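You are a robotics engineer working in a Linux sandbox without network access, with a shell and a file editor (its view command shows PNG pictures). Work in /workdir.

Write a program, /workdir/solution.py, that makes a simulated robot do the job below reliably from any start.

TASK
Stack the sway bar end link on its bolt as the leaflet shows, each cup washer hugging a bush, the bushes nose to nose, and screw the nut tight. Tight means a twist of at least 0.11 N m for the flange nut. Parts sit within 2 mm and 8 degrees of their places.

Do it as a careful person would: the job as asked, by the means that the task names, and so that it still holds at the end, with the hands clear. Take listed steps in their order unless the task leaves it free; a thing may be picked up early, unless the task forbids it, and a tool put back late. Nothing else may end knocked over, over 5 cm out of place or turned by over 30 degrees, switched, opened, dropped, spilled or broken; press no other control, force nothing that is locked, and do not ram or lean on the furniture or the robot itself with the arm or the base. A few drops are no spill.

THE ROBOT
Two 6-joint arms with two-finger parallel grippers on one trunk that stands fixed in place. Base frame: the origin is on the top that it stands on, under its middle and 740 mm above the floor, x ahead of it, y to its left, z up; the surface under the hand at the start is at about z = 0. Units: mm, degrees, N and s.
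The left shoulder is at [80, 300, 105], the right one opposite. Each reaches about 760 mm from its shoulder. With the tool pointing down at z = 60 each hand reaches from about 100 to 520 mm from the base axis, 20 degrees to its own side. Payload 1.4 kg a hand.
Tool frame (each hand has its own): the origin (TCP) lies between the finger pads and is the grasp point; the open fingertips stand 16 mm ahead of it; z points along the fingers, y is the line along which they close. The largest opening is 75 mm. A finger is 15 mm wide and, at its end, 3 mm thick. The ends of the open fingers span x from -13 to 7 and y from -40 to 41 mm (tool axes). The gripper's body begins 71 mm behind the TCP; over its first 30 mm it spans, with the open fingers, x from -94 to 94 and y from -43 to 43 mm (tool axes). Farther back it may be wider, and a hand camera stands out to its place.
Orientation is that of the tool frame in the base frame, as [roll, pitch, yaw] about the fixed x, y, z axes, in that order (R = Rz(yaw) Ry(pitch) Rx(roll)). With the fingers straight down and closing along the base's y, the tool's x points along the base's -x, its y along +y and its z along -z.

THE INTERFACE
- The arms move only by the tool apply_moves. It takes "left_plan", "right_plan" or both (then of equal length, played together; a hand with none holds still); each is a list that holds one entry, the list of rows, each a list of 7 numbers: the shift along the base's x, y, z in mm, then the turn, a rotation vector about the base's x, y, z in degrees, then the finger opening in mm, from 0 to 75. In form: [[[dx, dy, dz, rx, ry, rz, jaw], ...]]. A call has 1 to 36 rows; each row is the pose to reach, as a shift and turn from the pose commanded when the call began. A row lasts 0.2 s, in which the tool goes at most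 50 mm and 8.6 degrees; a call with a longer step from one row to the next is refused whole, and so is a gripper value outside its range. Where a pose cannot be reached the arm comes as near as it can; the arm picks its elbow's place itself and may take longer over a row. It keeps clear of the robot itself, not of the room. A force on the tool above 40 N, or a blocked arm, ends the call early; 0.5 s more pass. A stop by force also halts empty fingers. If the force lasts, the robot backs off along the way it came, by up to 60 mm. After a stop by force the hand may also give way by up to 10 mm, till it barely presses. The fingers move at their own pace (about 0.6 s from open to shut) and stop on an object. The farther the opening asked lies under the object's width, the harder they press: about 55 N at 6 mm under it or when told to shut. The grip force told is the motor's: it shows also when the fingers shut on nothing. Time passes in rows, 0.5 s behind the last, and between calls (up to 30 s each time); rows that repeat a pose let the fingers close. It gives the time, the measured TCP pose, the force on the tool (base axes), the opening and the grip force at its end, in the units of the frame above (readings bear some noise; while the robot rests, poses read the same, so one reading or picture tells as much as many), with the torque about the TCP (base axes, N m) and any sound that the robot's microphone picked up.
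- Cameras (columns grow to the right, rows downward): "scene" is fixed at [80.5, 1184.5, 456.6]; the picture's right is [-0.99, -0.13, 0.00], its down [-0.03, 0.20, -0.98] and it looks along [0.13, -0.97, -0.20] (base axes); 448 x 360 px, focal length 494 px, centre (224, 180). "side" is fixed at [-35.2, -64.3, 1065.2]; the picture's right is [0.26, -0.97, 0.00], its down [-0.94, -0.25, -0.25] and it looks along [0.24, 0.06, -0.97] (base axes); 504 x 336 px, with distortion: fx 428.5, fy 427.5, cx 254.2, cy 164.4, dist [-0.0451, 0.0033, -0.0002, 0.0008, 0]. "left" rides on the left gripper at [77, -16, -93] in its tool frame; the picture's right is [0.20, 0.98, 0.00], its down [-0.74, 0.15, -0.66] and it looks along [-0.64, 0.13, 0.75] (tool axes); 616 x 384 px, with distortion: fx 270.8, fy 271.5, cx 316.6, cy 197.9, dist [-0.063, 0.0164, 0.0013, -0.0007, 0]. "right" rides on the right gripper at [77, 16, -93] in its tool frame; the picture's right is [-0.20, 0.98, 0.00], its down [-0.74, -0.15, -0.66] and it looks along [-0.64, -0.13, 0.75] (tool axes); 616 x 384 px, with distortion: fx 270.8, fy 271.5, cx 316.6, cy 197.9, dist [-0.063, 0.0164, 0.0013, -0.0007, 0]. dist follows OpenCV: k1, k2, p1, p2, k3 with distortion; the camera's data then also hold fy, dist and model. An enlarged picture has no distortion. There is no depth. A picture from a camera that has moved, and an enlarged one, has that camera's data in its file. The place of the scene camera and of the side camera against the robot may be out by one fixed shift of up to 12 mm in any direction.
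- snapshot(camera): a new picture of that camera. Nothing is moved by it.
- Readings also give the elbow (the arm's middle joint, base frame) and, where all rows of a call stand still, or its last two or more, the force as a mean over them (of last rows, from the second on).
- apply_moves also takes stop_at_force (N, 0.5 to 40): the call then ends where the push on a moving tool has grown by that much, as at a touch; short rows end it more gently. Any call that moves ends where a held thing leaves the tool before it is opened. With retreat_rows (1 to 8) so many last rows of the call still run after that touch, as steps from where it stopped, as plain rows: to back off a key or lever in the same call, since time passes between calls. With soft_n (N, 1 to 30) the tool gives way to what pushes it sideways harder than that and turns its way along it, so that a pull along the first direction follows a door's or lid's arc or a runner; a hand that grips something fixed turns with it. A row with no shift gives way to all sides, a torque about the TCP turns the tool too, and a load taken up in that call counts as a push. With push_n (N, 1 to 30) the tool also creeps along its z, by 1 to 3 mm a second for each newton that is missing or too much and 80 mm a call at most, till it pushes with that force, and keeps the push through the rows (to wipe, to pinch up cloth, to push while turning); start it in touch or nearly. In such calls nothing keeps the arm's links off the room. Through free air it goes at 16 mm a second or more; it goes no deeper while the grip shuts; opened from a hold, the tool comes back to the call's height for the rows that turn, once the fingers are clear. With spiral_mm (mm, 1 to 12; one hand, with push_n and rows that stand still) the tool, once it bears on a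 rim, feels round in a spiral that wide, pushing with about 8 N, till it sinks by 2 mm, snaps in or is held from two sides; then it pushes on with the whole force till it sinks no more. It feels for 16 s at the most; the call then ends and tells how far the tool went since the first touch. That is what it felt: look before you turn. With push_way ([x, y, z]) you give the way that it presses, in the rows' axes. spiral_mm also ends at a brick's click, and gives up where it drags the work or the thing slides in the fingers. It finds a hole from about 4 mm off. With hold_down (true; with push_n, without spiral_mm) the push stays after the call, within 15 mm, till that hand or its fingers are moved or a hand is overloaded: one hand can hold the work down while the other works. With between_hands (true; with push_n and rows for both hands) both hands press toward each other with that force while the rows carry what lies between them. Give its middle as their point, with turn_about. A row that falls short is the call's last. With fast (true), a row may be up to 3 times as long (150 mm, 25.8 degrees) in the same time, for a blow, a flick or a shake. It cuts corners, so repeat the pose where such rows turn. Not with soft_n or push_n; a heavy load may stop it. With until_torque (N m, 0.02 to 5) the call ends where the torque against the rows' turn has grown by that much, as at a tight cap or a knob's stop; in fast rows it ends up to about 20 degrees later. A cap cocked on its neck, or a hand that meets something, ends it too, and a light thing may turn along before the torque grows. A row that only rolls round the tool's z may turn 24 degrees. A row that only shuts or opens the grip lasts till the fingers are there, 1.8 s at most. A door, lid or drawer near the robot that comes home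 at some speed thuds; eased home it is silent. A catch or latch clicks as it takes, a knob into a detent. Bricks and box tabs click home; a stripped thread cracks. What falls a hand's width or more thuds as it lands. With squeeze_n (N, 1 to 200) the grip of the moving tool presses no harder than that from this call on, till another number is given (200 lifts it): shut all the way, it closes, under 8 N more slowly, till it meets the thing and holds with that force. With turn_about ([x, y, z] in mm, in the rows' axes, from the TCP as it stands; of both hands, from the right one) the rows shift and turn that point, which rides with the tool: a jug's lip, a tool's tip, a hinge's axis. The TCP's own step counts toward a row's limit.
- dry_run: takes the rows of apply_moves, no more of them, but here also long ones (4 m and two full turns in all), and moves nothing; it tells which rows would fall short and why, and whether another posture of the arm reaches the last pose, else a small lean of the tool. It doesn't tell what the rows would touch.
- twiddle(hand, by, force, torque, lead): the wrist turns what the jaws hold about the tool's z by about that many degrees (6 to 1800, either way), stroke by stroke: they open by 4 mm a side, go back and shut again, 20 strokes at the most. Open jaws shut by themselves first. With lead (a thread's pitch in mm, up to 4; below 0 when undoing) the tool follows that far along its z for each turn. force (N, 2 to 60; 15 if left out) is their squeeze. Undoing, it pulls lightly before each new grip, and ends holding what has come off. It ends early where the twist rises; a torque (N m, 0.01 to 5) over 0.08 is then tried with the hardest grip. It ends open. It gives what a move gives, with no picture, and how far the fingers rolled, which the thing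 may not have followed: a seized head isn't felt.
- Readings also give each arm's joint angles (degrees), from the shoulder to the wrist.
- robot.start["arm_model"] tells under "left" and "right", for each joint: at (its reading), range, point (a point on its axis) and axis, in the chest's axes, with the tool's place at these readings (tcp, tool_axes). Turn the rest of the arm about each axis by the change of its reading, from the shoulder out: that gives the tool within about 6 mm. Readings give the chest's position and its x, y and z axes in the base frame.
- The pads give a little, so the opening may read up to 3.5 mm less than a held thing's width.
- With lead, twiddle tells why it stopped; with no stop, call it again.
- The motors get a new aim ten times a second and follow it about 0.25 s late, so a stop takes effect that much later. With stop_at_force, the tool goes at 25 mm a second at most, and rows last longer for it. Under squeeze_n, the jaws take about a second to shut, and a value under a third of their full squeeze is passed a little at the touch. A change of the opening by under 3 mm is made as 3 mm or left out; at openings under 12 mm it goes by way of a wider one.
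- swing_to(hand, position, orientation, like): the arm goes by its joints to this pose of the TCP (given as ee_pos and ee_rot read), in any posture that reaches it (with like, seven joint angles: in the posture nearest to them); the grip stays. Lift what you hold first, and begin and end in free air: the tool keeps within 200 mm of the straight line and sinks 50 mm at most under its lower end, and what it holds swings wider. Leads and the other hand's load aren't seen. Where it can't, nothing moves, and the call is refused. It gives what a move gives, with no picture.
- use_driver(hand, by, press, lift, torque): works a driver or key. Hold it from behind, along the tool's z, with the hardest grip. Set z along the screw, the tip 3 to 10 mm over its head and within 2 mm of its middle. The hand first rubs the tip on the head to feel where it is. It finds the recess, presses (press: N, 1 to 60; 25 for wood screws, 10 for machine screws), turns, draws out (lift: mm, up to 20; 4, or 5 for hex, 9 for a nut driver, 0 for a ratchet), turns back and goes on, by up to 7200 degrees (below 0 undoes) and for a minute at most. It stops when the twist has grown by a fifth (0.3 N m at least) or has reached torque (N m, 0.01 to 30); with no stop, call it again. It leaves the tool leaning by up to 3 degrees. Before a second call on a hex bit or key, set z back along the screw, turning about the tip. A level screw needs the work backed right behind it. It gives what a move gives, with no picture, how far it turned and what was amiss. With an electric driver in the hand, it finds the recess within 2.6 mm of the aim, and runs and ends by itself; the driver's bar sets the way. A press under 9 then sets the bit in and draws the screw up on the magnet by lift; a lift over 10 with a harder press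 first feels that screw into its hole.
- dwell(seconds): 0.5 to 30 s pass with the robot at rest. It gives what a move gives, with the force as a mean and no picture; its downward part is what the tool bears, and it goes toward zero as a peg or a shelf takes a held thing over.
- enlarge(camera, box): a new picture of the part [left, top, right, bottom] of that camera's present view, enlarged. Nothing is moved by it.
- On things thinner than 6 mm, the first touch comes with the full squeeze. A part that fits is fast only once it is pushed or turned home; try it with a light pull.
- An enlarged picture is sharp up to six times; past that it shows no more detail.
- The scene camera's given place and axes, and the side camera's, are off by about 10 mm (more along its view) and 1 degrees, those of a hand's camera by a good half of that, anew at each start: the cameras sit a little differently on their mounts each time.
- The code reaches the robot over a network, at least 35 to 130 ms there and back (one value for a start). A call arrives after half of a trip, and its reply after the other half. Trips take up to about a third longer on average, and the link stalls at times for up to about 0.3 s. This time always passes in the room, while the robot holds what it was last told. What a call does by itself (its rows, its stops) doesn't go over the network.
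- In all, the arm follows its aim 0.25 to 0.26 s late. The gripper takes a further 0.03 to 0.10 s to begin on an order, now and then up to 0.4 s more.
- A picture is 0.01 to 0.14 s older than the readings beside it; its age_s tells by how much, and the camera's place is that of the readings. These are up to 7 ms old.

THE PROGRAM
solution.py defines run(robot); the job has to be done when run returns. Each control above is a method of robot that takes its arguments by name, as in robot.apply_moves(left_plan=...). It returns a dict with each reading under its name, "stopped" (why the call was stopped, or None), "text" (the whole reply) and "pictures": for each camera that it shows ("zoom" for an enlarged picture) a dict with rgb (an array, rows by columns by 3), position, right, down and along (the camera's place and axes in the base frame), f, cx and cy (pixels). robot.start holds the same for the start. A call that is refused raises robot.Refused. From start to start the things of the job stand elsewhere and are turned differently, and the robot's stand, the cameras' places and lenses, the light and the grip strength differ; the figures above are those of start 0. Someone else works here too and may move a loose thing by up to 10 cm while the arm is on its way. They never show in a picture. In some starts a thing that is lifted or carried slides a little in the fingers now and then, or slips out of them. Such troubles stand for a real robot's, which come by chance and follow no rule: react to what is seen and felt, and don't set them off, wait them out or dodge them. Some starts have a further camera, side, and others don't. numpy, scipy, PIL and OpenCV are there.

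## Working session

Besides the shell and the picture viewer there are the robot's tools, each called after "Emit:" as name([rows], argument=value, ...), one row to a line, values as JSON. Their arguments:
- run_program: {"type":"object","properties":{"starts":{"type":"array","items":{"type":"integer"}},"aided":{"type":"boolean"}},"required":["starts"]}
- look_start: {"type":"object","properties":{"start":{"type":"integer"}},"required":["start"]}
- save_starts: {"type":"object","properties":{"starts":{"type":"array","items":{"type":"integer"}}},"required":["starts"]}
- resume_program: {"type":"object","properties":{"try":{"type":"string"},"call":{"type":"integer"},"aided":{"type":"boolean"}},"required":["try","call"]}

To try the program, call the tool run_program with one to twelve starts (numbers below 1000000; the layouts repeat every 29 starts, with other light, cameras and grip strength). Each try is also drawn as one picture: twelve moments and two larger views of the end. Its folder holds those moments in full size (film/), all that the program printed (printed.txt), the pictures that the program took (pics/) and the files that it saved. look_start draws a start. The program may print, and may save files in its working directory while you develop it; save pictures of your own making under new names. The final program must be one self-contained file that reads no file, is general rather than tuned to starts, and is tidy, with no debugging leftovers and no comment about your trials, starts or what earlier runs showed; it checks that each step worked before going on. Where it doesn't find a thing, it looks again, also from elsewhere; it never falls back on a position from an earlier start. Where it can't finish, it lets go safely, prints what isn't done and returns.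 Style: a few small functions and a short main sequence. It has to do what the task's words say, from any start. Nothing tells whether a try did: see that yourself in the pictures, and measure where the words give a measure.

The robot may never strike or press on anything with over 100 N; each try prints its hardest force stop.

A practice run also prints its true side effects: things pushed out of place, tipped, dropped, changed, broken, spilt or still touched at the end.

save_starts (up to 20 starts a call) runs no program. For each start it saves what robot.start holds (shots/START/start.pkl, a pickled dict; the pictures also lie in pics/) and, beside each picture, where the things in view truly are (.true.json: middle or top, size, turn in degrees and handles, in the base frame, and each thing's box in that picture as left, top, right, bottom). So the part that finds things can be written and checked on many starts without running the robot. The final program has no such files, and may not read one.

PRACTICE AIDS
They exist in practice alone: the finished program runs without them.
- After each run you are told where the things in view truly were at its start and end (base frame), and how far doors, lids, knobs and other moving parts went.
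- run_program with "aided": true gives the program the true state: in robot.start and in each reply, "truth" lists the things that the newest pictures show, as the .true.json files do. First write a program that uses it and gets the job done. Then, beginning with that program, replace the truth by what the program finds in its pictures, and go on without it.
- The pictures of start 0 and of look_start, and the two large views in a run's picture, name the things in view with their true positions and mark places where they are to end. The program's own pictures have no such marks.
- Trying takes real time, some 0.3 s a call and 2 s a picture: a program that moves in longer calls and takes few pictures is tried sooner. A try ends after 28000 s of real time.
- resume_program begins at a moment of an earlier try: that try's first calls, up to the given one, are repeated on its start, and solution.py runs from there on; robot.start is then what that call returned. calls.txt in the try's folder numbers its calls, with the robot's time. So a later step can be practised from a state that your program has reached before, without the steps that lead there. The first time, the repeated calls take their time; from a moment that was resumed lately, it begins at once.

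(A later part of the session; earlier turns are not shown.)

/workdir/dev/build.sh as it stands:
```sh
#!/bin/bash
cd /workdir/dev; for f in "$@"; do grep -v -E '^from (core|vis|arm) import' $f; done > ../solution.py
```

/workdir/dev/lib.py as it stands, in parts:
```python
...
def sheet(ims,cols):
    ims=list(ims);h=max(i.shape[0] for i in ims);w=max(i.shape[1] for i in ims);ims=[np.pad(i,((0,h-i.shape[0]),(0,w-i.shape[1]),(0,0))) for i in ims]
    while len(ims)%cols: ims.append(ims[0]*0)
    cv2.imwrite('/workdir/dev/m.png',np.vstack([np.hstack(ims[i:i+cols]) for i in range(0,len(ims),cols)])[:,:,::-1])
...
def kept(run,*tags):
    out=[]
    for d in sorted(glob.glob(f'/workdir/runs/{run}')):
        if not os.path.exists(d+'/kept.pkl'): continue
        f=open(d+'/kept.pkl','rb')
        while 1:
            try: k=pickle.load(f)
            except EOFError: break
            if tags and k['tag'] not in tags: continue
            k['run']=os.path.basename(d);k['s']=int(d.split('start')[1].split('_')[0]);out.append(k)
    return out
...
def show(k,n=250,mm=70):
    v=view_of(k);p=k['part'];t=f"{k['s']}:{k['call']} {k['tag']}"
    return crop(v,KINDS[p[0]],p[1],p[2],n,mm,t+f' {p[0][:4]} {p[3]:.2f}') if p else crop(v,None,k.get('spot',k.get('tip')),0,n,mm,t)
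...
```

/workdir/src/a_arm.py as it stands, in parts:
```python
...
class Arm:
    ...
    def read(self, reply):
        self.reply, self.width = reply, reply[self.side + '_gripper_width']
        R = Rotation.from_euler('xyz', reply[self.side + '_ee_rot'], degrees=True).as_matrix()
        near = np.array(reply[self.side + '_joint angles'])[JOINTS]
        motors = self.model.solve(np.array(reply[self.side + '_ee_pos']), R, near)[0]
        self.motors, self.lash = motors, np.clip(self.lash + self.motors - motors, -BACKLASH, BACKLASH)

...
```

View /workdir/runs/030_start56/film.png

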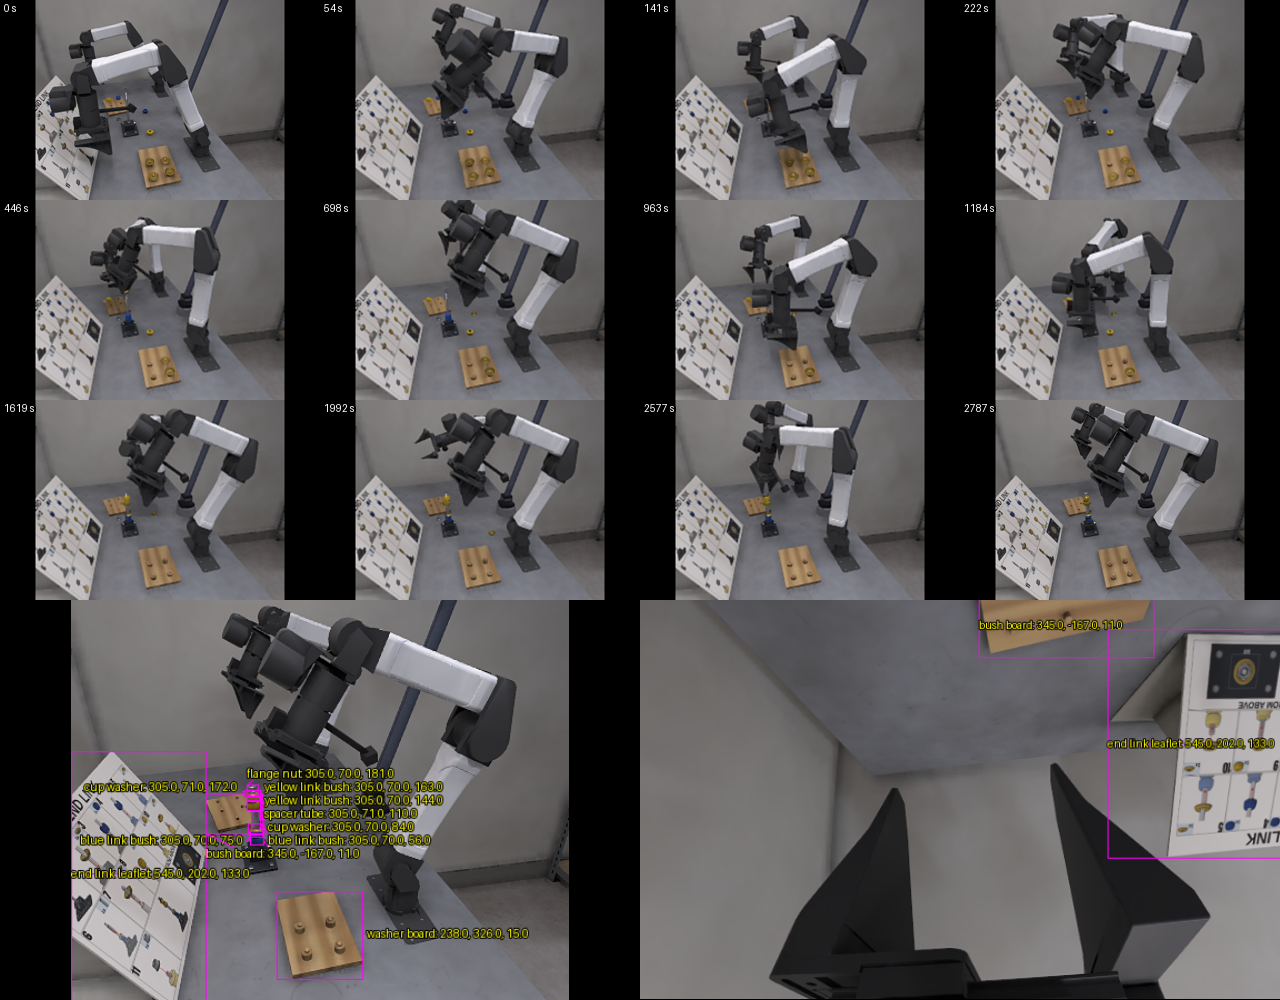

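```bash
cd /workdir; head -4 runs/030_start56/log.txt | cut -c1-200; grep -v -E "travel|stand by|look|find None|held|beside|made up|find|checkp" runs/030_start56/log.txt | cut -c1-140 | sed -n '64,200p' | grep -E "TROUBLE|seat|plan|put down|align |stopped"; cat > dev/t.py <<'E'
exec(open('/workdir/dev/lib.py').read())
ks=[k for k in kept('030_start56','held','beside') if 250<k['call']<285]
sheet([show(k,280,75) for k in ks][:12],6)
E
python dev/t.py
```

```text
[62 7] calibrated 4355 0.29 [ 0.28 -0.04  0.18 -0.17 -0.23 -0.    1.05  0.05  0.76  0.04  0.05  0.02] 
 [[ 0.87 -0.07  0.24 -2.78  2.24  2.16  0.   -0.46 -0.02 -0.57 -1.33  0.33  6.1  -3.71 -9.48  0.56  0.75 -0.06 -8.89  4.43  7.8  -0.01  0.67 -0.02]
 [ 0.6   0.17  1.04 -0.28  0.68  0.52  0.    0.02 -0.2  -0.7  -0.87 -0.29  5.36 -1.27 -0.58  0.5  -0.34 -0.6   8.88 -4.43 -7.8  -0.31 -1.9   0.02]]
[62 15] map [306.  74. 188.] [array([306.,  74.,   0.]), array([ 348., -164.,    0.]), array([240., 328.,   0.])] 8 43
[281 56] align [-0.35  1.51] 0.41 [-0.3  0.3] [307.76  73.25 188.  ] [ 4.7  -4.12  7.3 ] 9.35 [ 0.89 -0.84  1.3 ]
[287 56] TROUBLE the washer did not go onto the bolt
[288 56] put down [160. -20.  18.] 118.82
[455 84] plan washer -1 True left 0.31 [210.14 329.8   28.99] [  9.19 -23.18 145.62  61.26 118.93  91.39] 47.3 -42.02 30.0 [-1.85 -0.    5.6
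[473 86] align [ 2.13 -0.15] 0.28 [-0.7 -1. ] [307.76  73.28 188.  ] [-0.78  0.12  7.61] 8.11 [-0.88  0.21 -0.3 ]
[481 86] seat washer [307.46  70.5   79.58] [ 0.03  0.02 -1.  ] 0.66
[481 86] seat [ 0.66 -0.25 -6.23] 0.86
[484 86] seat washer [307.15  72.39  79.97] [ 0.02  0.02 -1.  ] 0.51
[484 86] seat [-0.59  0.01 -4.43] 0.87
[484 86] TROUBLE no tube lies where a hand can take it
[642 110] seat tube [309.33  75.2  109.11] [-0.01  0.02  1.  ] 0.26
[642 110] seat [ 1.7   1.8  -0.65] 0.92
[645 110] seat tube [309.65  75.13 109.46] [0.01 0.01 1.  ] 0.23
[645 110] seat [ 1.92  1.83 -0.25] 0.95
[648 111] seat tube [310.65  75.45 111.29] [ 0.03 -0.01  1.  ] 0.19
[648 111] seat [1.81 2.86 2.58] 0.9
[648 111] TROUBLE no tube lies where a hand can take it
[811 139] seat tube [309.78  75.39 110.05] [ 0.02 -0.01  1.  ] 0.18
[811 139] seat [1.8  2.28 0.54] 0.9
[814 140] seat tube [310.08  74.98 109.15] [0.01 0.   1.  ] 0.25
[814 140] seat [ 2.37  1.62 -0.58] 0.95
[817 140] seat tube [310.25  74.83 110.7 ] [0.   0.01 1.  ] 0.15
[817 140] seat [1.86 2.1  1.68] 0.9
[820 143] plan tube -1 True right 0.24 [ 278.34 -307.76   19.65] [ 16.47  -8.73 133.46  59.71 124.23  97.75] 30.0 57.72 35.0 [ 5.24  0.   15
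[837 144] align [-2.24 -2.66] 0.72 [0.8 0. ] [307.76  73.25 188.  ] [ 0.74 -0.32  7.96] 6.3 [ 0.68 -0.17 -0.03]
[840 144] align [-0.71 -2.37] 0.8 [0.9 0. ] [307.77  73.22 188.  ] [-0.78 -0.76  6.83] 5.13 [ 1.03  2.33 -2.81]
[850 145] seat tube [305.76  71.01 105.63] [-0.02 -0.02  1.  ] 0.64
[850 145] seat [-0.06  0.05 -6.32] 0.97
[853 145] seat tube [307.58  73.25 109.16] [ 0.06 -0.06  1.  ] 0.63
[853 145] seat [-0.1  -0.08 -0.58] 1.0
[856 147] plan washer 1 True left 0.17 [213.91 391.76  29.32] [ -43.7   -18.67  141.11   60.49   58.83 -100.51] 47.3 -42.02 30.0 [ 0.85  0. 
[875 148] align [-0.41  0.67] 0.14 [-0.9  1.8] [307.77  73.13 188.  ] [ 1.85 -0.44  8.53] 9.02 [ 1.58 -0.35  0.63]
[884 148] seat washer [307.89  72.81 135.63] [-0.03  0.03  1.  ] 0.46
[884 148] seat [-0.11 -0.15  0.62] 0.81
[887 150] plan yellow bush 1 True left -0.78 [220.98 137.72  12.78] [ 55.2    0.67 129.65  57.2  117.13  96.5 ] 42.0 -42.03 30.0 [ 0.   -0. 
[905 151] align [ 2.21 -0.58] 0.14 [-0.5  0.4] [307.77  73.22 188.  ] [ 1.01 -0.94  8.09] 9.85 [ 0.83 -0.84  0.15]
[916 152] seat yellow bush [308.47  73.68 144.75] [ 0.02 -0.01  1.  ] 0.62
[916 152] seat [0.43 0.64 0.67] 0.92
[919 153] plan yellow bush -1 True right 0.16 [ 386.23 -223.38   18.71] [ 23.11   2.97 125.79  29.59 116.6   48.65] 42.0 57.71 35.0 [-1.07  
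[936 154] align [-3.08 -2.5 ] 0.52 [-0.5 -0.6] [307.78  73.24 188.  ] [0.56 0.26 5.87] 4.6 [ 0.48  0.17 -2.  ]
[939 155] align [ 0.48 -2.66] 0.35 [ 1.1 -0.6] [307.79  73.22 188.  ] [-1.69 -0.42 10.47] 9.33 [0.8  1.69 1.15]
[950 155] seat yellow bush [305.97  70.69 158.6 ] [ 0.01 -0.   -1.  ] 0.75
[950 155] seat [ 0.03 -0.02 -6.82] 0.92
[953 156] seat yellow bush [306.72  72.34 158.32] [ 0.02  0.02 -1.  ] 0.59
[953 156] seat [-0.69  0.23 -5.26] 0.97
[956 156] seat yellow bush [305.66  70.26 158.91] [ 0.   -0.01 -1.  ] 0.74
[956 156] seat [ 0.46 -0.48 -7.39] 0.9
[956 156] TROUBLE the yellow bush is not seen on the stack
[1055 164] seat yellow bush [306.13  71.55 158.15] [ 0.01  0.   -1.  ] 0.73
[1055 164] seat [-0.95  0.33 -6.06] 0.95
[1058 164] seat yellow bush [306.52  72.54 158.12] [ 0.02  0.01 -1.  ] 0.63
[1058 164] seat [-0.72  0.37 -5.46] 0.97
[1061 165] seat yellow bush [308.27  72.93 163.94] [-0.03  0.02 -1.  ] 0.7
[1061 165] seat [0.16 0.13 1.07] 0.91
[1062 168] plan washer -1 False right 3.18 [167.27 -32.63   0.34] [ 77.74   8.04 120.06  51.09  88.01 -92.13] 47.3 -17.29 0.0 [-0.5  0.   9.
[1118 175] align [ 0.18 -0.96] 0.18 [ 0.5 -0.9] [307.81  73.24 188.  ] [1.41 2.1  7.55] 8.09 [ 1.28  1.92 -0.37]
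[1127 175] seat washer [310.65  76.44 172.27] [-0.05 -0.01 -1.  ] 0.26
[1127 175] seat [ 2.85  3.19 -0.14] 0.49
[1130 175] seat washer [309.37  75.25 170.61] [-0.01  0.02 -1.  ] 0.31
[1130 175] seat [ 1.74  1.84 -1.83] 0.79
[1133 175] seat washer [309.66  69.13 169.59] [-0.01 -0.03 -1.  ] 0.29
[1133 175] seat [ 3.16 -2.32 -4.63] 0.4
[1133 175] TROUBLE the washer is not seen on the stack
[1220 184] plan washer 1 False right 0.38 [143.91 135.42   6.27] [78.73 28.33 90.48 37.4  85.86 -2.36] 47.3 -17.29 25.0 [ 0.64  0.   14.95]
[1231 184] TROUBLE the washer is not where it was
[1375 204] seat washer [305.22  73.46 170.11] [-0.08  0.02 -1.  ] 0.3
```

View /workdir/dev/m.png

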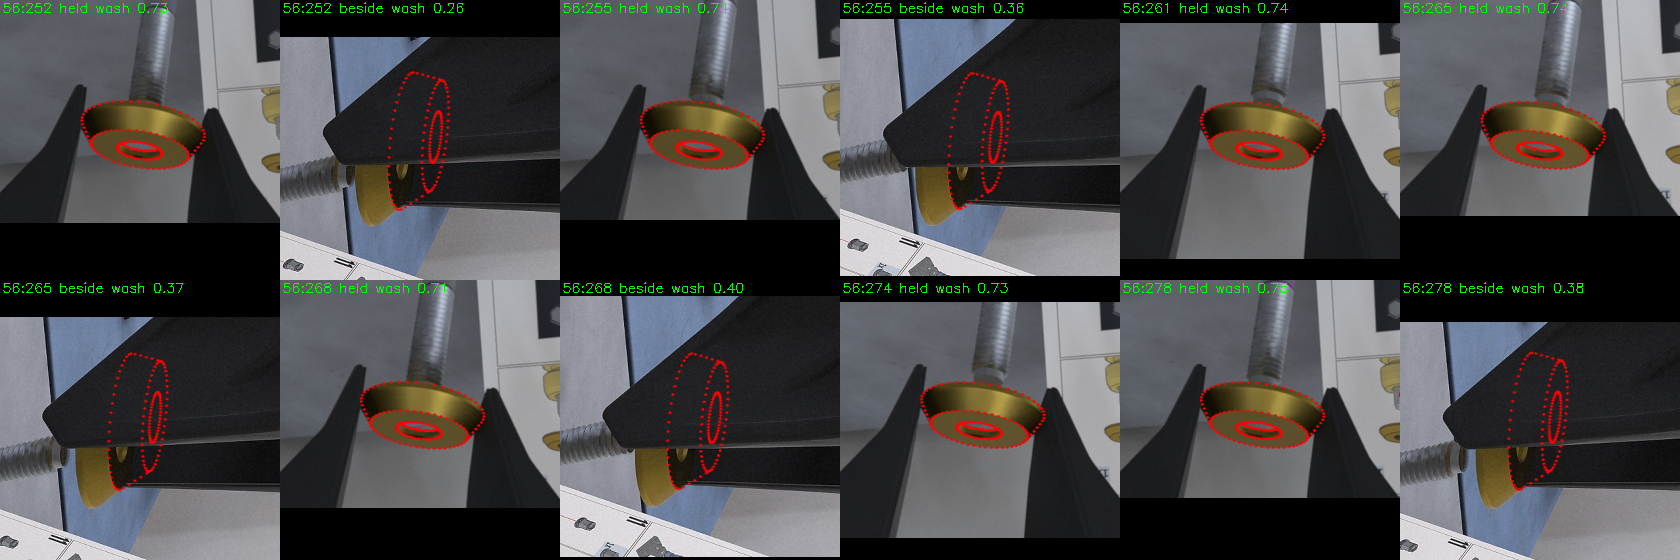

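```bash
cd /workdir; cat > dev/t.py <<'E'
exec(open('/workdir/dev/lib.py').read())
import re
for d in sorted(glob.glob('runs/025_start*')+glob.glob('runs/030_start*')+glob.glob('runs/020_start*')):
    if not os.path.exists(d+'/kept.pkl'): continue
    L=open(d+'/log.txt').read().split('\n')
    e=[np.array(re.sub(r'[\[\]]',' ',l).split(),float) for l in L[1:3]]
    ks=kept(d[5:],'held','beside','seat'); dz=[]
    for a,b in zip(ks,ks[1:]):
        if a['tag']=='held' and b['tag']=='beside' and b['part'][3]>.45: dz.append((b['part'][1]-a['part'][1])*(1 if b['side']=='right' else -1))
    dz=np.array(dz).reshape(-1,3)
    print(d[5:],L[0].split()[3:5],'foot',e[0][18:21],'tilt',e[0][22],e[1][22],'camz',e[0][14],e[1][14],'R-L',np.median(dz,0),len(dz))
E
python dev/t.py
```

```text
020_start30 ['4489', '0.18'] foot [-6.05 -4.84  2.29] tilt -0.33 -0.87 camz 6.71 3.39 R-L [ 0.25  0.01 -1.07] 15
020_start33 ['7106', '0.17'] foot [-2.42  2.21 -0.37] tilt -0.98 -0.22 camz 6.42 8.38 R-L [1.37 0.07 0.65] 11
020_start34 ['3738', '0.15'] foot [-6.63  0.64  2.33] tilt -0.72 -0.49 camz 3.57 -3.03 R-L [ 1.59 -0.31 -0.23] 11
020_start35 ['5996', '0.19'] foot [-0.6   1.68 -1.22] tilt -0.35 -0.85 camz 5.82 -1.14 R-L [ 1.4  -0.46  0.54] 13
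020_start37 ['6711', '0.17'] foot [ 5.8   4.54 -2.09] tilt -0.96 -0.24 camz -10.55 -4.57 R-L [0.9  0.03 1.33] 12
020_start38 ['6112', '0.2'] foot [ 7.75  1.32 -2.33] tilt -0.78 -0.43 camz 3.4 12.11 R-L [1.59 0.48 2.62] 10
020_start61 ['6601', '0.17'] foot [-3.49  1.86  0.99] tilt -0.38 -0.82 camz 3.07 2.77 R-L [-0.3  -0.02 -0.9 ] 10
020_start87 ['6120', '0.16'] foot [-2.51  0.78  0.24] tilt -0.59 -0.61 camz -1.46 6.27 R-L [ 1.52  0.19 -0.09] 12
025_start39 ['6029', '0.18'] foot [2.08 1.76 1.09] tilt -0.55 -0.65 camz -4.01 -0.16 R-L [ 0.64  0.35 -1.17] 10
025_start40 ['5484', '0.2'] foot [7.28 5.14 0.03] tilt -1.06 -0.14 camz 1.03 -0.82 R-L [ 0.57 -0.08 -1.68] 13
025_start41 ['5088', '0.19'] foot [ 1.01 -2.16  3.58] tilt -0.51 -0.69 camz 10.37 0.0 R-L [-0.93 -0.12 -2.33] 4
025_start42 ['6094', '0.2'] foot [11.16 -0.02 -2.71] tilt -0.86 -0.35 camz -2.01 -1.71 R-L [1.54 0.52 1.42] 11
025_start44 ['3742', '0.2'] foot [ 1.99  1.6  -1.11] tilt -0.23 -0.98 camz -2.85 -2.72 R-L [-0.24 -0.28 -0.75] 11
025_start45 ['5333', '0.2'] foot [-0.46  1.81 -0.13] tilt -0.58 -0.62 camz 8.9 -4.64 R-L [ 0.75 -0.17  0.06] 12
025_start46 ['5726', '0.19'] foot [-6.37  4.29  1.41] tilt -0.67 -0.54 camz -4.12 0.38 R-L [ 0.27 -0.14  0.69] 12
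025_start47 ['5036', '0.18'] foot [ 5.04 -0.15 -1.53] tilt -0.33 -0.88 camz -4.45 1.63 R-L [ 1.17 -0.76 -1.38] 11
025_start48 ['6158', '0.19'] foot [14.19 -0.21 -1.86] tilt -0.67 -0.54 camz -0.01 1.38 R-L [ 1.67  0.9  -0.86] 13
025_start54 ['7272', '0.2'] foot [-7.77  0.94  2.88] tilt -1.09 -0.12 camz -2.67 5.45 R-L [1.62 1.59 1.05] 10
025_start65 ['6094', '0.19'] foot [-14.71   3.05   0.77] tilt -0.49 -0.71 camz 8.81 -6.23 R-L [0.51 0.19 1.45] 9
030_start181 ['6548', '0.21'] foot [-14.62   2.04   0.78] tilt -0.34 -0.87 camz -4.14 -8.94 R-L [ 0.85  0.41 -1.3 ] 9
030_start210 ['5882', '0.21'] foot [-14.34   2.52   1.03] tilt -0.43 -0.77 camz 5.33 -2.3 R-L [-1.03  0.28 -0.91] 11
030_start49 ['5214', '0.18'] foot [ 4.12 -0.74 -1.83] tilt -0.3 -0.9 camz 2.49 -9.43 R-L [0.91 0.4  0.29] 11
030_start50 ['6563', '0.19'] foot [ 4.94  0.17 -2.86] tilt -0.53 -0.67 camz 5.09 1.43 R-L [ 1.15 -0.61 -0.25] 14
030_start51 ['4012', '0.2'] foot [-4.79  2.61  0.53] tilt -0.43 -0.77 camz 4.6 -1.66 R-L [ 3.01  0.82 -0.49] 14
030_start52 ['5271', '0.18'] foot [ 4.   -0.43 -2.77] tilt -0.33 -0.88 camz -1.13 4.74 R-L [ 1.71 -0.22  1.12] 11
030_start53 ['6050', '0.18'] foot [1.38 2.51 0.68] tilt -0.18 -1.02 camz 2.3 -2.97 R-L [ 0.19 -0.39 -1.67] 12
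030_start55 ['5920', '0.19'] foot [ 8.56 -0.27 -2.8 ] tilt -0.99 -0.22 camz 2.99 1.15 R-L [1.12 0.19 0.57] 12
030_start56 ['4355', '0.29'] foot [-8.89  4.43  7.8 ] tilt 0.67 -1.9 camz -9.48 -0.58 R-L [-2.36 -1.91 -4.6 ] 5
030_start57 ['6022', '0.19'] foot [-1.42 -0.84  0.42] tilt -0.51 -0.69 camz -3.85 15.13 R-L [ 1.68 -0.8  -0.6 ] 14
030_start70 ['4388', '0.18'] foot [ 0.35 -1.58  1.45] tilt -0.74 -0.46 camz -6.47 2.93 R-L [ 0.3  -1.33 -1.84] 17
030_start72 ['4275', '0.17'] foot [ 2.1   1.97 -0.91] tilt -0.27 -0.93 camz 5.3 8.34 R-L [-1.18  0.53 -1.79] 12
```

```bash
cd /workdir; wc -l src/*.py solution.py; cat build.sh; cat src/z_main.py; cat src/dbg_head.py
```

```text
   327 src/a_arm.py
    43 src/b_view.py
   235 src/c_fit.py
    80 src/d_calib.py
    47 src/dbg_head.py
    89 src/e_room.py
   223 src/f_bench.py
   143 src/g_grasp.py
   153 src/h_fetch.py
   175 src/i_stack.py
    11 src/x_exp.py
    40 src/x_nut.py
    55 src/z_main.py
  1570 solution.py
  3191 total
cd /workdir; cat src/[a-w]_*.py > /tmp/body.py; cat /tmp/body.py src/dbg_head.py ${1:-src/z_main.py} > solution.py; python -m pyflakes solution.py 2>/dev/null; python -c "import ast;ast.parse(open('solution.py').read())"
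# ---------------------------------------------------------------- the job

def clear_hands(bench):
    """Leave both hands open and empty."""
    for arm in bench.arms:
        on_bolt = bench.bolt.gap(arm.pose[0]) < 25
        if on_bolt and not arm.held and not 1.5 < arm.width < 7:
            arm.let_go(max(arm.width, 45))
        elif arm.jaw == 0 and arm.width > 1.5:
            arm.line(arm.pose[0] + 25 * on_bolt * UP, arm.pose[1])
            put_down(bench, arm)
        arm.grip(OPEN)


def fit(bench, kind, way, attempt):
    """Do one step of the leaflet. After a mishap, first look for the parts again."""
    if attempt:
        clear_hands(bench)
        bench.search(attempt)
        if kind != 'nut' and bench.lacks(kind) and count_in(bench, kind, way):
            return
    if kind == 'nut':
        screw_down(bench, start_nut(bench))
    else:
        stack(bench, kind, way)


def persist(step, *arguments):
    """Try a step up to five times."""
    for attempt in range(5):
        try:
            return step(*arguments, attempt)
        except Trouble as trouble:
            print(f'Attempt {attempt + 1}: {trouble}.')
            note('TROUBLE', trouble)  # D
            if arguments: checkpoint(arguments[0], f'trouble{len(_CALLS)}')  # D
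    raise Trouble('a step failed five times')


def run(robot):
    robot = Recorder(robot)  # D
    bench = Bench(robot)
    try:
        persist(bench.survey)
        for kind, way in ORDER:
            checkpoint(bench, len(bench.stack))  # D
            persist(fit, bench, kind, way)
        print('The end link is stacked and its nut is tight.')
    except Trouble:
        print('Not done. Still to fit:', ', '.join(kind for kind, _ in ORDER[len(bench.stack):]))
    if bench.bolt:
        with contextlib.suppress(Trouble):
            clear_hands(bench)
            for arm in bench.arms:
                bench.travel(arm, HOME)
import pickle as _pk, time as _tm
np.set_printoptions(precision=2, suppress=True, linewidth=220)
_OUT = [None]
_CALLS = []
def note(*a):
    if _OUT[0] is None: _OUT[0] = open('log.txt', 'w')
    print(f'[{len(_CALLS)} {_tm.process_time():.0f}]', *[round(float(x), 2) if isinstance(x, (float, np.floating)) else x for x in a], file=_OUT[0], flush=True)
class Recorder:
    def __init__(s, robot):
        s.robot, s.start, s.Refused = robot, robot.start, robot.Refused
        _pk.dump(robot.start, open('start.pkl', 'wb')); s.f = open('calls.pkl', 'wb')
    def __getattr__(s, name):
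        def call(**kw):
            r = getattr(s.robot, name)(**kw)
            slim = dict(r, pictures={k: {a: b for a, b in p.items() if a != 'rgb'} for k, p in r.get('pictures', {}).items()})
            _CALLS.append(name); _pk.dump((name, kw, slim), s.f); s.f.flush()
            return r
        return call


_KEPT = [None]
def keep(tag, view, part, **more):
    if _KEPT[0] is None: _KEPT[0] = open('kept.pkl', 'wb')
    if part is not None: note(tag, part.kind, part.centre, part.R[:, 2], part.share)
    elif tag != 'bolt': note(tag, None)
    _pk.dump(dict(more, tag=tag, call=len(_CALLS), side=view.arm.side, png=cv2.imencode('.png', view.rgb)[1], K=view.K, eye=view.eye, R=view.R, tint=view.arm.tint, part=part and (part.kind, part.centre, part.R, part.share)), _KEPT[0]); _KEPT[0].flush()


def checkpoint(bench, name, *more):
    robots = [a.robot for a in bench.arms]
    for a in bench.arms: a.robot = None; a.reply = dict(a.reply, pictures={})
    _pk.dump(_freeze((bench, more)), open(f'state_{name}.pkl', 'wb')); note('checkpoint', name, len(_CALLS))
    for a, r in zip(bench.arms, robots): a.robot = r
def _named():
    return {k: v for k, v in globals().items() if isinstance(v, (type, Shape, Block)) and k[0] != '_'}
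def _freeze(x):
    import io
    f = io.BytesIO(); p = _pk.Pickler(f); ids = {id(v): k for k, v in _named().items()}
    p.persistent_id = lambda o: ids.get(id(o)); p.dump(x); return f.getvalue()
def restore(robot, path):
    import io
    u = _pk.Unpickler(io.BytesIO(_pk.load(open(path, 'rb')))); u.persistent_load = _named().get
    bench, more = u.load()
    for a in bench.arms: a.robot = robot
    return (bench,) + more
```

```bash
cd /workdir; cat src/f_bench.py src/g_grasp.py
```

```text
# ---------------------------------------------------------------- moving among the things, and finding them

SURVEY = np.array([
    [30, -15, 85, 75, 80, 90], [20, -20, 100, 70, 75, 110], [15, 0, 90, 65, 45, 110], [-15, -25, 100, 82, 75, 110],
    [50, -20, 90, 70, 115, 35], [40, -15, 110, 25, 135, -50], [5, -25, 100, 80, 120, -65], [10, -30, 105, 80, 135, -100],
    [20, -10, 95, 70, 135, -110], [60, -20, 95, 80, 115, -110], [10, 25, 35, 65, 50, -110], [0, -20, 110, 30, 40, -90],
    [-15, -25, 105, 60, 65, -25], [25, -25, 90, 80, 70, -25]], float)
ELSEWHERE = np.array([3, -2, 0, -1, 0, 0])
ROAMING = np.array([[-60, -40, 15, -40, 30, -110], [100, 60, 130, 84, 150, 110]], float)
BOLT_HEIGHT, HEAD_HEIGHT = 188., 44.
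TABLE = Block([0, 0, -500], np.eye(3), [2000, 2000, 500])


def unfolded(q):
    """The postures with the wrist bent no farther than keeps the hand off its own arm."""
    return q - np.maximum(0, q[..., 2:3] + q[..., 3:4] - 197) * np.eye(6)[3]


class Bench:
    """The arms and all that is known to stand around them."""

    def __init__(self, robot):
        self.arms = left, right = [Arm(robot, side) for side in ('left', 'right')]
        left.other, right.other = right, left
        self.random = np.random.default_rng(0)
        self.feet = [post(arm.chain.points[0], 45, 70) for arm in self.arms]
        self.fixed = [TABLE, post([0, 0], 35, 1000)] + self.feet
        self.slabs, self.pegs, self.walls, self.parts, self.stack, self.sightings = [], [], [], [], [], []
        self.leaflet = self.plate = self.bolt = self.tip = self.top = None

    def blocks(self):
        return self.fixed + self.slabs + self.pegs + self.walls + self.parts + self.stack + [self.bolt]

    def gap(self, arm, q, jaw=None, skip=(), others=()):
        """How far the arm keeps from everything in each posture; others are postures of the other arm."""
        balls, radii = arm.balls(q, jaw)
        if arm.held:
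            (p, R), shape = arm.chain.pose(q), arm.held.shape
            balls = np.concatenate([(p + R @ arm.held.centre)[..., None, :], balls], -2)
            radii = np.r_[np.hypot(shape.radius, shape.half), radii]
        gaps = np.min([block.gap(balls) for block in self.blocks() if block not in skip], 0)
        for other in others:
            centres, sizes = arm.other.balls(other)
            gaps = np.minimum(gaps, (distance.cdist(balls.reshape(-1, 3), centres) - sizes - 30).min(1).reshape(gaps.shape))
        return (gaps - radii).min(-1)

    def route(self, arm, goal):
        """Postures that lead to the goal by free straight ways, found by growing a tree from either end."""
        def headroom(q):
            p = arm.chain.pose(q)[0]
            return p, np.minimum(self.gap(arm, q, others=[arm.other.q]), p[..., 2] - 65)

        def clear(a, b):
            p, gaps = headroom(np.linspace(a, b, int(np.abs(b - a).max() / 3) + 2))
            wanted = np.min([gap + .2 * norm(p - place, axis=1) for place, gap in ends], 0)
            return (gaps > np.minimum(wanted, 22) - 3).all()

        def nearest(tree, q):
            return min(tree, key=lambda branch: norm(branch[-1] - q))

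        ends, trees = [headroom(arm.goal), headroom(goal)], ([[arm.goal]], [[goal]])
        if clear(arm.goal, goal):
            return [arm.goal, goal]
        for n in range(1500):
            tree, other = trees[n % 2], trees[1 - n % 2]
            aim = unfolded(np.clip(self.random.normal((arm.goal + goal + HOME) / 3, 10 + n / 20), *arm.chain.limits))
            branch = nearest(tree, aim)
            q = branch[-1] + (aim - branch[-1]) * min(1, self.random.uniform(5, 40) / norm(aim - branch[-1]))
            if clear(branch[-1], q):
                tree.append(branch + [q])
                if clear(q, nearest(other, q)[-1]):
                    path = (tree[-1] + nearest(other, q)[::-1])[::-1 if n % 2 else 1]
                    short = [0]
                    while short[-1] < len(path) - 1:
                        i = short[-1]
                        short.append(next((j for j in range(len(path) - 1, i + 1, -1) if clear(path[i], path[j])), i + 1))
                    return [path[i] for i in short]
        raise Trouble(f'no free way for the {arm.side} arm')

    def travel(self, arm, goal):
        if np.abs(goal - arm.goal).max() < .01:
            return
        for _ in range(4):
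            path = self.route(arm, goal)
            rows = 36 // (len(path) - 1)
            if arm.reaches(np.vstack([np.linspace(a, b, min(rows, 12) + 1)[1:] for a, b in zip(path, path[1:])]), arm.jaw):
                note('travel', arm.side, goal, len(path) - 2)  # D
                if all(arm.glide(q) for q in path[1:]):
                    return
            note('out of reach', path)  # D
        raise Trouble(f'the {arm.side} arm could not get where it was to go')

    def choose(self, arm, cost, others=()):
        """A free posture of low cost, and that cost. The present one is preferred."""
        q = np.vstack([self.random.uniform(*ROAMING, (6000, 6)), self.random.normal(arm.goal, 15, (500, 6))])
        for spread in (10, 4, 0):
            q = np.vstack([arm.goal, unfolded(np.clip(q, *ROAMING))])
            away = np.abs(q - arm.goal).max(1)
            costs = cost(q, False) + away / 100 + .5 * (away > 0)
            best = np.argsort(costs)[:250]
            q = q[best]
            gaps = self.gap(arm, q, others=[arm.other.q, *others])
            costs = cost(q, True) + away[best] / 100 + .5 * (away[best] > 0) + np.maximum(0, 35 - gaps) / 3
            q = q[np.argsort(costs)[:15]]
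            if spread:
                q = np.vstack([q, self.random.normal(np.repeat(q, 80, 0), spread)])
        return q[0], costs.min()

    def sight(self, arm, q, point, slopes, thorough, others=()):
        """How badly the camera would show the point, which is best seen downward within these slopes."""
        eye, R = arm.eye(q)
        ray = point - eye
        x, far = apply(inverse(R), ray), norm(ray, axis=1)
        slope = np.degrees(np.arcsin(-ray[:, 2] / far))
        pixels = x[:, :2] / np.maximum(x[:, 2:], 1) * arm.lens['f'] + [arm.lens['cx'], arm.lens['cy']]
        cost = np.maximum(0, np.abs(slope - np.mean(slopes)) - np.ptp(slopes) / 2) / 6 + np.abs(far - 220) / 130
        cost += np.maximum(0, np.abs(pixels - np.array(arm.mask.shape[::-1]) / 2) - [220, 135]).sum(1) / 25
        cost += 4 * sample(cv2.dilate(arm.mask, np.ones((41, 41))), pixels) + 4 * (far < 160)
        if thorough:
            line = point - unit(ray)[:, None] * np.linspace(28, far, 30).T[..., None]
            gaps = np.min([block.gap(line) for block in self.blocks() if block is not TABLE], (0, 2))
            cost += np.maximum(0, 12 - gaps) / 4
            for other in others:
                cost += np.maximum(0, 12 - sight_gap(eye, point, *arm.other.balls(other))) / 4
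        return cost

    def look(self, point, slopes, span=130):
        """An enlarged picture of the point, by the empty hand that can best show it."""
        choices = [(arm, *self.choose(arm, lambda q, thorough: self.sight(arm, q, point, slopes, thorough, [arm.other.q])))
                   for arm in self.arms if not arm.held]
        arm, q, cost = min(choices, key=lambda choice: choice[2])
        note('look', point, arm.side, cost)  # D
        self.travel(arm, q)
        return arm.picture(point, span)

    def floor(self, point):
        return max([slab.half[2] for slab in self.slabs if slab.gap(point * [1, 1, 0]) < 0], default=0)

    def support(self, centre, shape):
        """The lowest and the highest level on which a part may rest there."""
        gaps = [(slab.gap(centre * [1, 1, 0]), slab.half[2]) for slab in self.slabs]
        top = max([height for gap, height in gaps if gap < 15], default=0)
        if top and shape is WASHER:
            return 0, top + 14
        return self.floor(centre) - 3, top + 3

    def survey(self, attempt):
        """Look all over the table, learn the arms' errors from that, and find the things."""
        for arm in self.arms:
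            arm.glide(np.r_[arm.goal[0], -15, 90, 82, arm.goal[4:]], OPEN)
            arm.glide(HOME)
        views = []
        for arm in self.arms:
            views += [arm.picture() for q in SURVEY + attempt * ELSEWHERE if arm.glide(q)]
            arm.glide(HOME)
        self.leaflet = find_leaflet(calibrate(self.arms, views))
        for arm in self.arms:
            arm.goal = arm.chain.solve(*arm.chain.pose(arm.goal), arm.goal)[0]
            balance(arm, [view for view in views if view.arm is arm])
        self.map_out(views, attempt)

    def search(self, attempt):
        """Look all over the table again, from somewhat elsewhere each time, for the parts that are still needed."""
        views, postures = [], SURVEY + attempt * ELSEWHERE
        for arm in self.arms:
            self.travel(arm.other, HOME)
            for q in postures[self.gap(arm, postures) > 20]:
                with contextlib.suppress(Trouble):
                    self.travel(arm, q)
                    views.append(arm.picture())
        self.map_out(views, attempt)

    def map_out(self, views, attempt):
        """Find the boards, the bolt's plate and, looking closer at each likely spot, the parts."""
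        maps = {height: table_map(views, height) for height in (10, 23, 45, 55)}
        aside = (GRID - self.leaflet.centre) @ self.leaflet.R
        free = ((aside[..., 2] > 28) | (np.abs(aside[..., 0]) > 230)) & (GRID[..., 0] > 104)
        for arm in self.arms:
            free &= norm((GRID - arm.chain.points[0])[..., :2], axis=2) > 85
        if not self.slabs:
            self.plate = find_slab(np.clip(-maps[10][..., 0] / .6, 0, 1) * free, (112, 70), 8)
            if not self.plate:
                raise Trouble("the bolt's plate was not found")
            self.tip, self.top = self.plate.centre + BOLT_HEIGHT * UP, HEAD_HEIGHT
            self.bolt = post(self.tip, 6, BOLT_HEIGHT)
            self.fixed += [self.leaflet, Block(self.plate.centre, self.plate.R, [23, 23, 46])]
        free &= (np.abs(GRID[..., 1] - self.tip[1]) < 560) & (norm(GRID - self.plate.centre, axis=2) > 24)
        wood = np.clip(maps[10][..., 2] / .25, 0, 1) * free
        self.slabs = [slab for slab in (self.plate, find_slab(wood, (180, 116), 12), find_slab(wood, (180, 116), 12)) if slab]
        self.pegs = [post(board.centre + board.R @ peg, 4, 21) for board in self.slabs[1:]
                     for peg in ([0, 28, 0], [0, -28, 0], [60, 0, 0], [-60, 0, 0])]
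        colour = cv2.GaussianBlur(np.clip(np.maximum(*tints(maps[23])) * 10, 0, 1), (0, 0), 4.5) * free
        coloured = [GRID[at] + 20 * UP for at in peaks(colour, .15)]
        metal = np.array([maps[10][..., 3], maps[23][..., 3], maps[45][..., 4], maps[55][..., 4]])
        screws = np.array([[44, 23, 0], [44, -23, 0], [-44, 23, 0], [-44, -23, 0]]) @ self.plate.R.T + self.plate.centre
        for spot, radius in [(spot, 22) for spot in coloured] + [(screw, 12) for screw in screws]:
            free &= norm((GRID - spot)[..., :2], axis=2) > radius
        metal = [GRID[at] + [8, 18, 23, 35][metal[:, at[0], at[1]].argmax()] * UP for at in peaks(metal.max(0) * free, .3)]
        ys = [spot[1] for spot in coloured + metal[:2]]
        self.walls = [Block([0, side * (1000 + max(450, max(side * y for y in ys) + 170)), 0], np.eye(3), [2000, 1000, 2000])
                      for side in (-1, 1)]
        note('map', self.tip, [b.centre for b in self.slabs], len(coloured), len(metal))  # D
        self.parts = []
        for spots, kinds in ((coloured[:12], ('washer', 'blue bush', 'yellow bush')), (metal[:20], METAL)):
            for spot in spots:
                wanted = [kind for kind in kinds if self.lacks(kind)]
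                if wanted and all(part.gap(spot) > 3 for part in self.parts):
                    with contextlib.suppress(Trouble):
                        self.identify(spot, wanted, [(42, 62), (42, 62), (58, 75), (32, 45), (42, 62)][attempt])

    def identify(self, spot, kinds, slopes=(42, 62)):
        """Look closely at a spot and list the part that lies there, if any."""
        view = self.look(spot, slopes)
        part = recognise(view, spot, kinds, 26 if kinds[0] in METAL else 14, self.support)
        keep('find', view, part, spot=spot)  # D
        if part and all(other.gap(part.centre) > 5 for other in self.parts + self.stack + [self.leaflet]):
            self.parts.append(part)

    def lacks(self, kind):
        known = [part for part in self.parts + self.stack if part.kind == kind and part.share > .6]
        return len(known) < sum(kind == wanted for wanted, _ in ORDER)


# ---------------------------------------------------------------- choosing a grasp

# The leaflet's order from the bolt's head up: each part's kind, and whether its cup or nose points up (1) or down (-1).
ORDER = [('washer', 1), ('blue bush', 1), ('blue bush', -1), ('washer', -1), ('tube', 1),
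         ('washer', 1), ('yellow bush', 1), ('yellow bush', -1), ('washer', -1), ('nut', 1)]
# Where each shape may be held: its width there, the height on it, how far along the tool's z it lies, and a cost.
HOLDS = {WASHER: [(33.3, 2.7, 8, 0), (33.3, 2.7, 10.5, .2), (33.3, 2.7, 12.5, .6)],
         BUSH: [(28, 1, 9, 0), (28, 1, 12, .3)],
         TUBE: [(16, 10, 7, 0), (16, 10, 12.5, .3)],
         NUT: [(17, 4.4, 12, 0), (17, 4.4, 13.5, .3), (22.2, -5, 12, 0)]}
LEANS = np.arange(0, 121, 5.)
DOWN = np.diag([-1., 1, -1])
HOVER, CARRY = 8., 62.


def leaning(yaw, lean):
    """The tool's turns for fingers that point down but for a lean toward the yaw."""
    yaw, lean = np.broadcast_arrays(yaw, lean)
    return turn(yaw[..., None] * UP) @ turn(lean[..., None] * [0, -1, 0]) @ DOWN


def holding(point, R, depth):
    """The place of a tool that has the point between its pads, so far along its z."""
    return point + R[..., 0] / 2 - R[..., 2] * np.asarray(depth)[..., None]


def ease(arm, q, reached):
    """A cost for postures, which grows near the joints' stops, at long reach and with a folded elbow."""
    cost = np.maximum(0, 12 - arm.chain.slack(q)) / 12 + np.maximum(0, q[..., 1] - 15) / 25
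    return np.where(reached, cost + np.maximum(0, q[..., 2] - 130) / 10, np.inf)


def at_bolt(bench, arm, shape):
    """For each lean of the hand on an upright part: a cost, and the best yaw to bring it down the bolt with."""
    toward = bench.tip - arm.chain.points[0]
    aside = np.arange(-75, 76, 15.)[:, None] if shape is not NUT else np.array([[30.]])
    yaws = np.degrees(np.arctan2(toward[1], toward[0])) + aside
    R = leaning(yaws, LEANS)
    cost = np.abs(aside) / 60 + np.abs(LEANS - 30) / 20
    rise = shape.half + HOLDS[shape][0][1]
    for height in (rise + 30, rise, rise - (CARRY if shape is not NUT else 13)):
        q, reached = arm.chain.solve(holding(bench.tip + height * UP, R, 10), R)
        gaps = bench.gap(arm, q, 45, skip=[bench.bolt] + bench.stack)
        cost = cost + ease(arm, q, reached & (gaps > 8)) / 3
    return cost.min(0), yaws[cost.argmin(0), 0]


def holds(shape, way, lean_costs, askew=np.inf):
    """All holds on a part whose axis, times way, is to point up: cost, lean, width and the pose in the part's axes.

    A nut is held by its flange from below, and from above by its flats or, at the cost askew, off them.
    """
    k, spin, i = [grid.ravel() for grid in np.meshgrid(range(len(LEANS)), np.arange(0, 360, 10.), range(len(HOLDS[shape])))]
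    width, height, depth, cost = np.array(HOLDS[shape])[i].T
    if shape is NUT:
        cost = np.where(height * way < 0, np.inf, cost + np.where((spin % 60 == 30) | (way < 0), 0, askew))
    cost = cost + lean_costs[k]
    R = np.diag([1, way, way]) @ leaning(spin, LEANS[k])
    p = holding(height[:, None] * UP * (way if shape is TUBE else 1), R, depth)
    return [values[np.isfinite(cost)] for values in (cost, k, width, p, R)]


class Grasp:
    """A way to hold a part whose axis, times way, is to point up; p and R are the tool's pose in the part's axes."""

    def __init__(self, arm, part, way, p, R, width, jaw, yaw):
        self.arm, self.part, self.way, self.p, self.R = arm, part, way, p, R
        self.width, self.jaw, self.yaw = width, jaw, yaw

    def pose(self, back=0):
        R = self.part.R @ self.R
        return self.part.centre + self.part.R @ self.p - back * R[:, 2], R

    def over(self, point):
        """The posture that holds the part upright with its lower end at the point."""
        R = np.diag([1, self.way, self.way])
        y = R @ self.R[:, 1]
        R = turn((self.yaw + 90 - np.degrees(np.arctan2(y[1], y[0]))) * UP) @ R
        return self.arm.chain.solve(point + self.part.shape.half * UP + R @ self.p, R @ self.R)[0]


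def grasps(bench, arm, part, way, for_bolt):
    """The ways in which the arm can pick the part up, each with its cost and posture.

    Only upright fingers may bear on the floor.
    """
    lean_costs, yaws = at_bolt(bench, arm, part.shape)
    cost, k, width, p, R = holds(part.shape, way, lean_costs) if for_bolt else holds(part.shape, way, np.abs(LEANS - 25) / 20, 1)
    usable = (part.R @ R)[:, 2, 2] < -.5
    if not usable.any():
        return
    cost, k, width, p, R = [values[usable] for values in (cost, k, width, p, R)]
    at, turned = part.centre + p @ part.R.T, part.R @ R
    qs, reached = arm.chain.solve(np.array([at, at - 15 * turned[..., 2], at - 40 * turned[..., 2], at + 40 * UP]), turned)
    cost = cost + ease(arm, qs, reached).mean(0) - part.share
    floors = [TABLE] + bench.slabs
    sunk = min(0, part.centre[2] - part.shape.depth(part.R) - bench.floor(part.centre))
    for size in set(width[np.isfinite(cost)]):
        good = np.flatnonzero(np.isfinite(cost) & (width == size))
        for jaw, tight in ((size + 14, 0), (size + 7, .7)):
            gaps = bench.gap(arm, qs[:, good], jaw, skip=[part] + floors).min(0)
            balls, radii = arm.balls(qs[0, good], jaw)
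            lows = np.min([floor.gap(balls - sunk * UP) - radii for floor in floors], (0, 2))
            rooms = np.min([(foot.gap(balls - arm.error[18:21]) - radii)[:, :-10] for foot in bench.feet], (0, 2))
            for i, gap, low, room in zip(good, gaps, lows, rooms):
                if gap > -2 and low > (-1 if LEANS[k[i]] else -4):
                    yield (cost[i] + tight + max(0, 10 - gap) ** 2 / 40 + max(0, 3 - low) / 3 + max(0, 45 - room) / 6,
                           qs[0, i], Grasp(arm, part, way, p[i], R[i], size, jaw, yaws[k[i]]))


def choose_grasp(bench, kind, ways, for_bolt):
    """The best grasp on a part of this kind, or None; for_bolt, it must also let the hand bring it down the bolt."""
    found = [choice for arm in bench.arms for part in bench.parts if part.kind == kind
             for way in ways for choice in grasps(bench, arm, part, way, for_bolt)]
    for _ in range(40):
        if not found:
            return None
        cost, q, grasp = min(found, key=first)
        arm = grasp.arm
        before = arm.chain.solve(*grasp.pose(40), q)[0]
        stand_by(bench, arm, np.linspace(q, grasp.over(bench.tip) if for_bolt else HOME, 4).tolist() + [before])
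        if arm.reaches(np.vstack([np.linspace(arm.goal, HOME, 8), np.linspace(HOME, before, 12), [q]]), grasp.jaw):
            note('plan', kind, grasp.way, for_bolt, arm.side, cost, grasp.part.centre, q, grasp.jaw, grasp.yaw, angle(-grasp.R[:, 2] * grasp.way, UP), -grasp.p @ grasp.R)  # D
            return grasp
        note('refused', for_bolt, arm.side, cost, q.round(), arm.other.q.round())  # D
        found = [(cost + .2 * (other.arm is arm), posture, other) for cost, posture, other in found if np.abs(posture - q).max() > 5]


def stand_by(bench, arm, postures, working=None):
    """Bring the other arm out of the way of these postures; from there it is to see the work from the side."""
    helper = arm.other
    along = unit((bench.tip - (arm.chain.points[0] if working is None else arm.eye(working)[0]))[:2])

    def cost(q, thorough):
        across = np.abs(unit((bench.tip - helper.eye(q)[0])[:, :2]) @ along)
        cost = bench.sight(helper, q, bench.tip, (5, 20), thorough) + 6 * np.maximum(0, across - .4)
        return cost / 5 if working is None else cost

    q, value = bench.choose(helper, cost, np.array(postures))
    note('stand by', q, value)  # D
    bench.travel(helper, q)
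```

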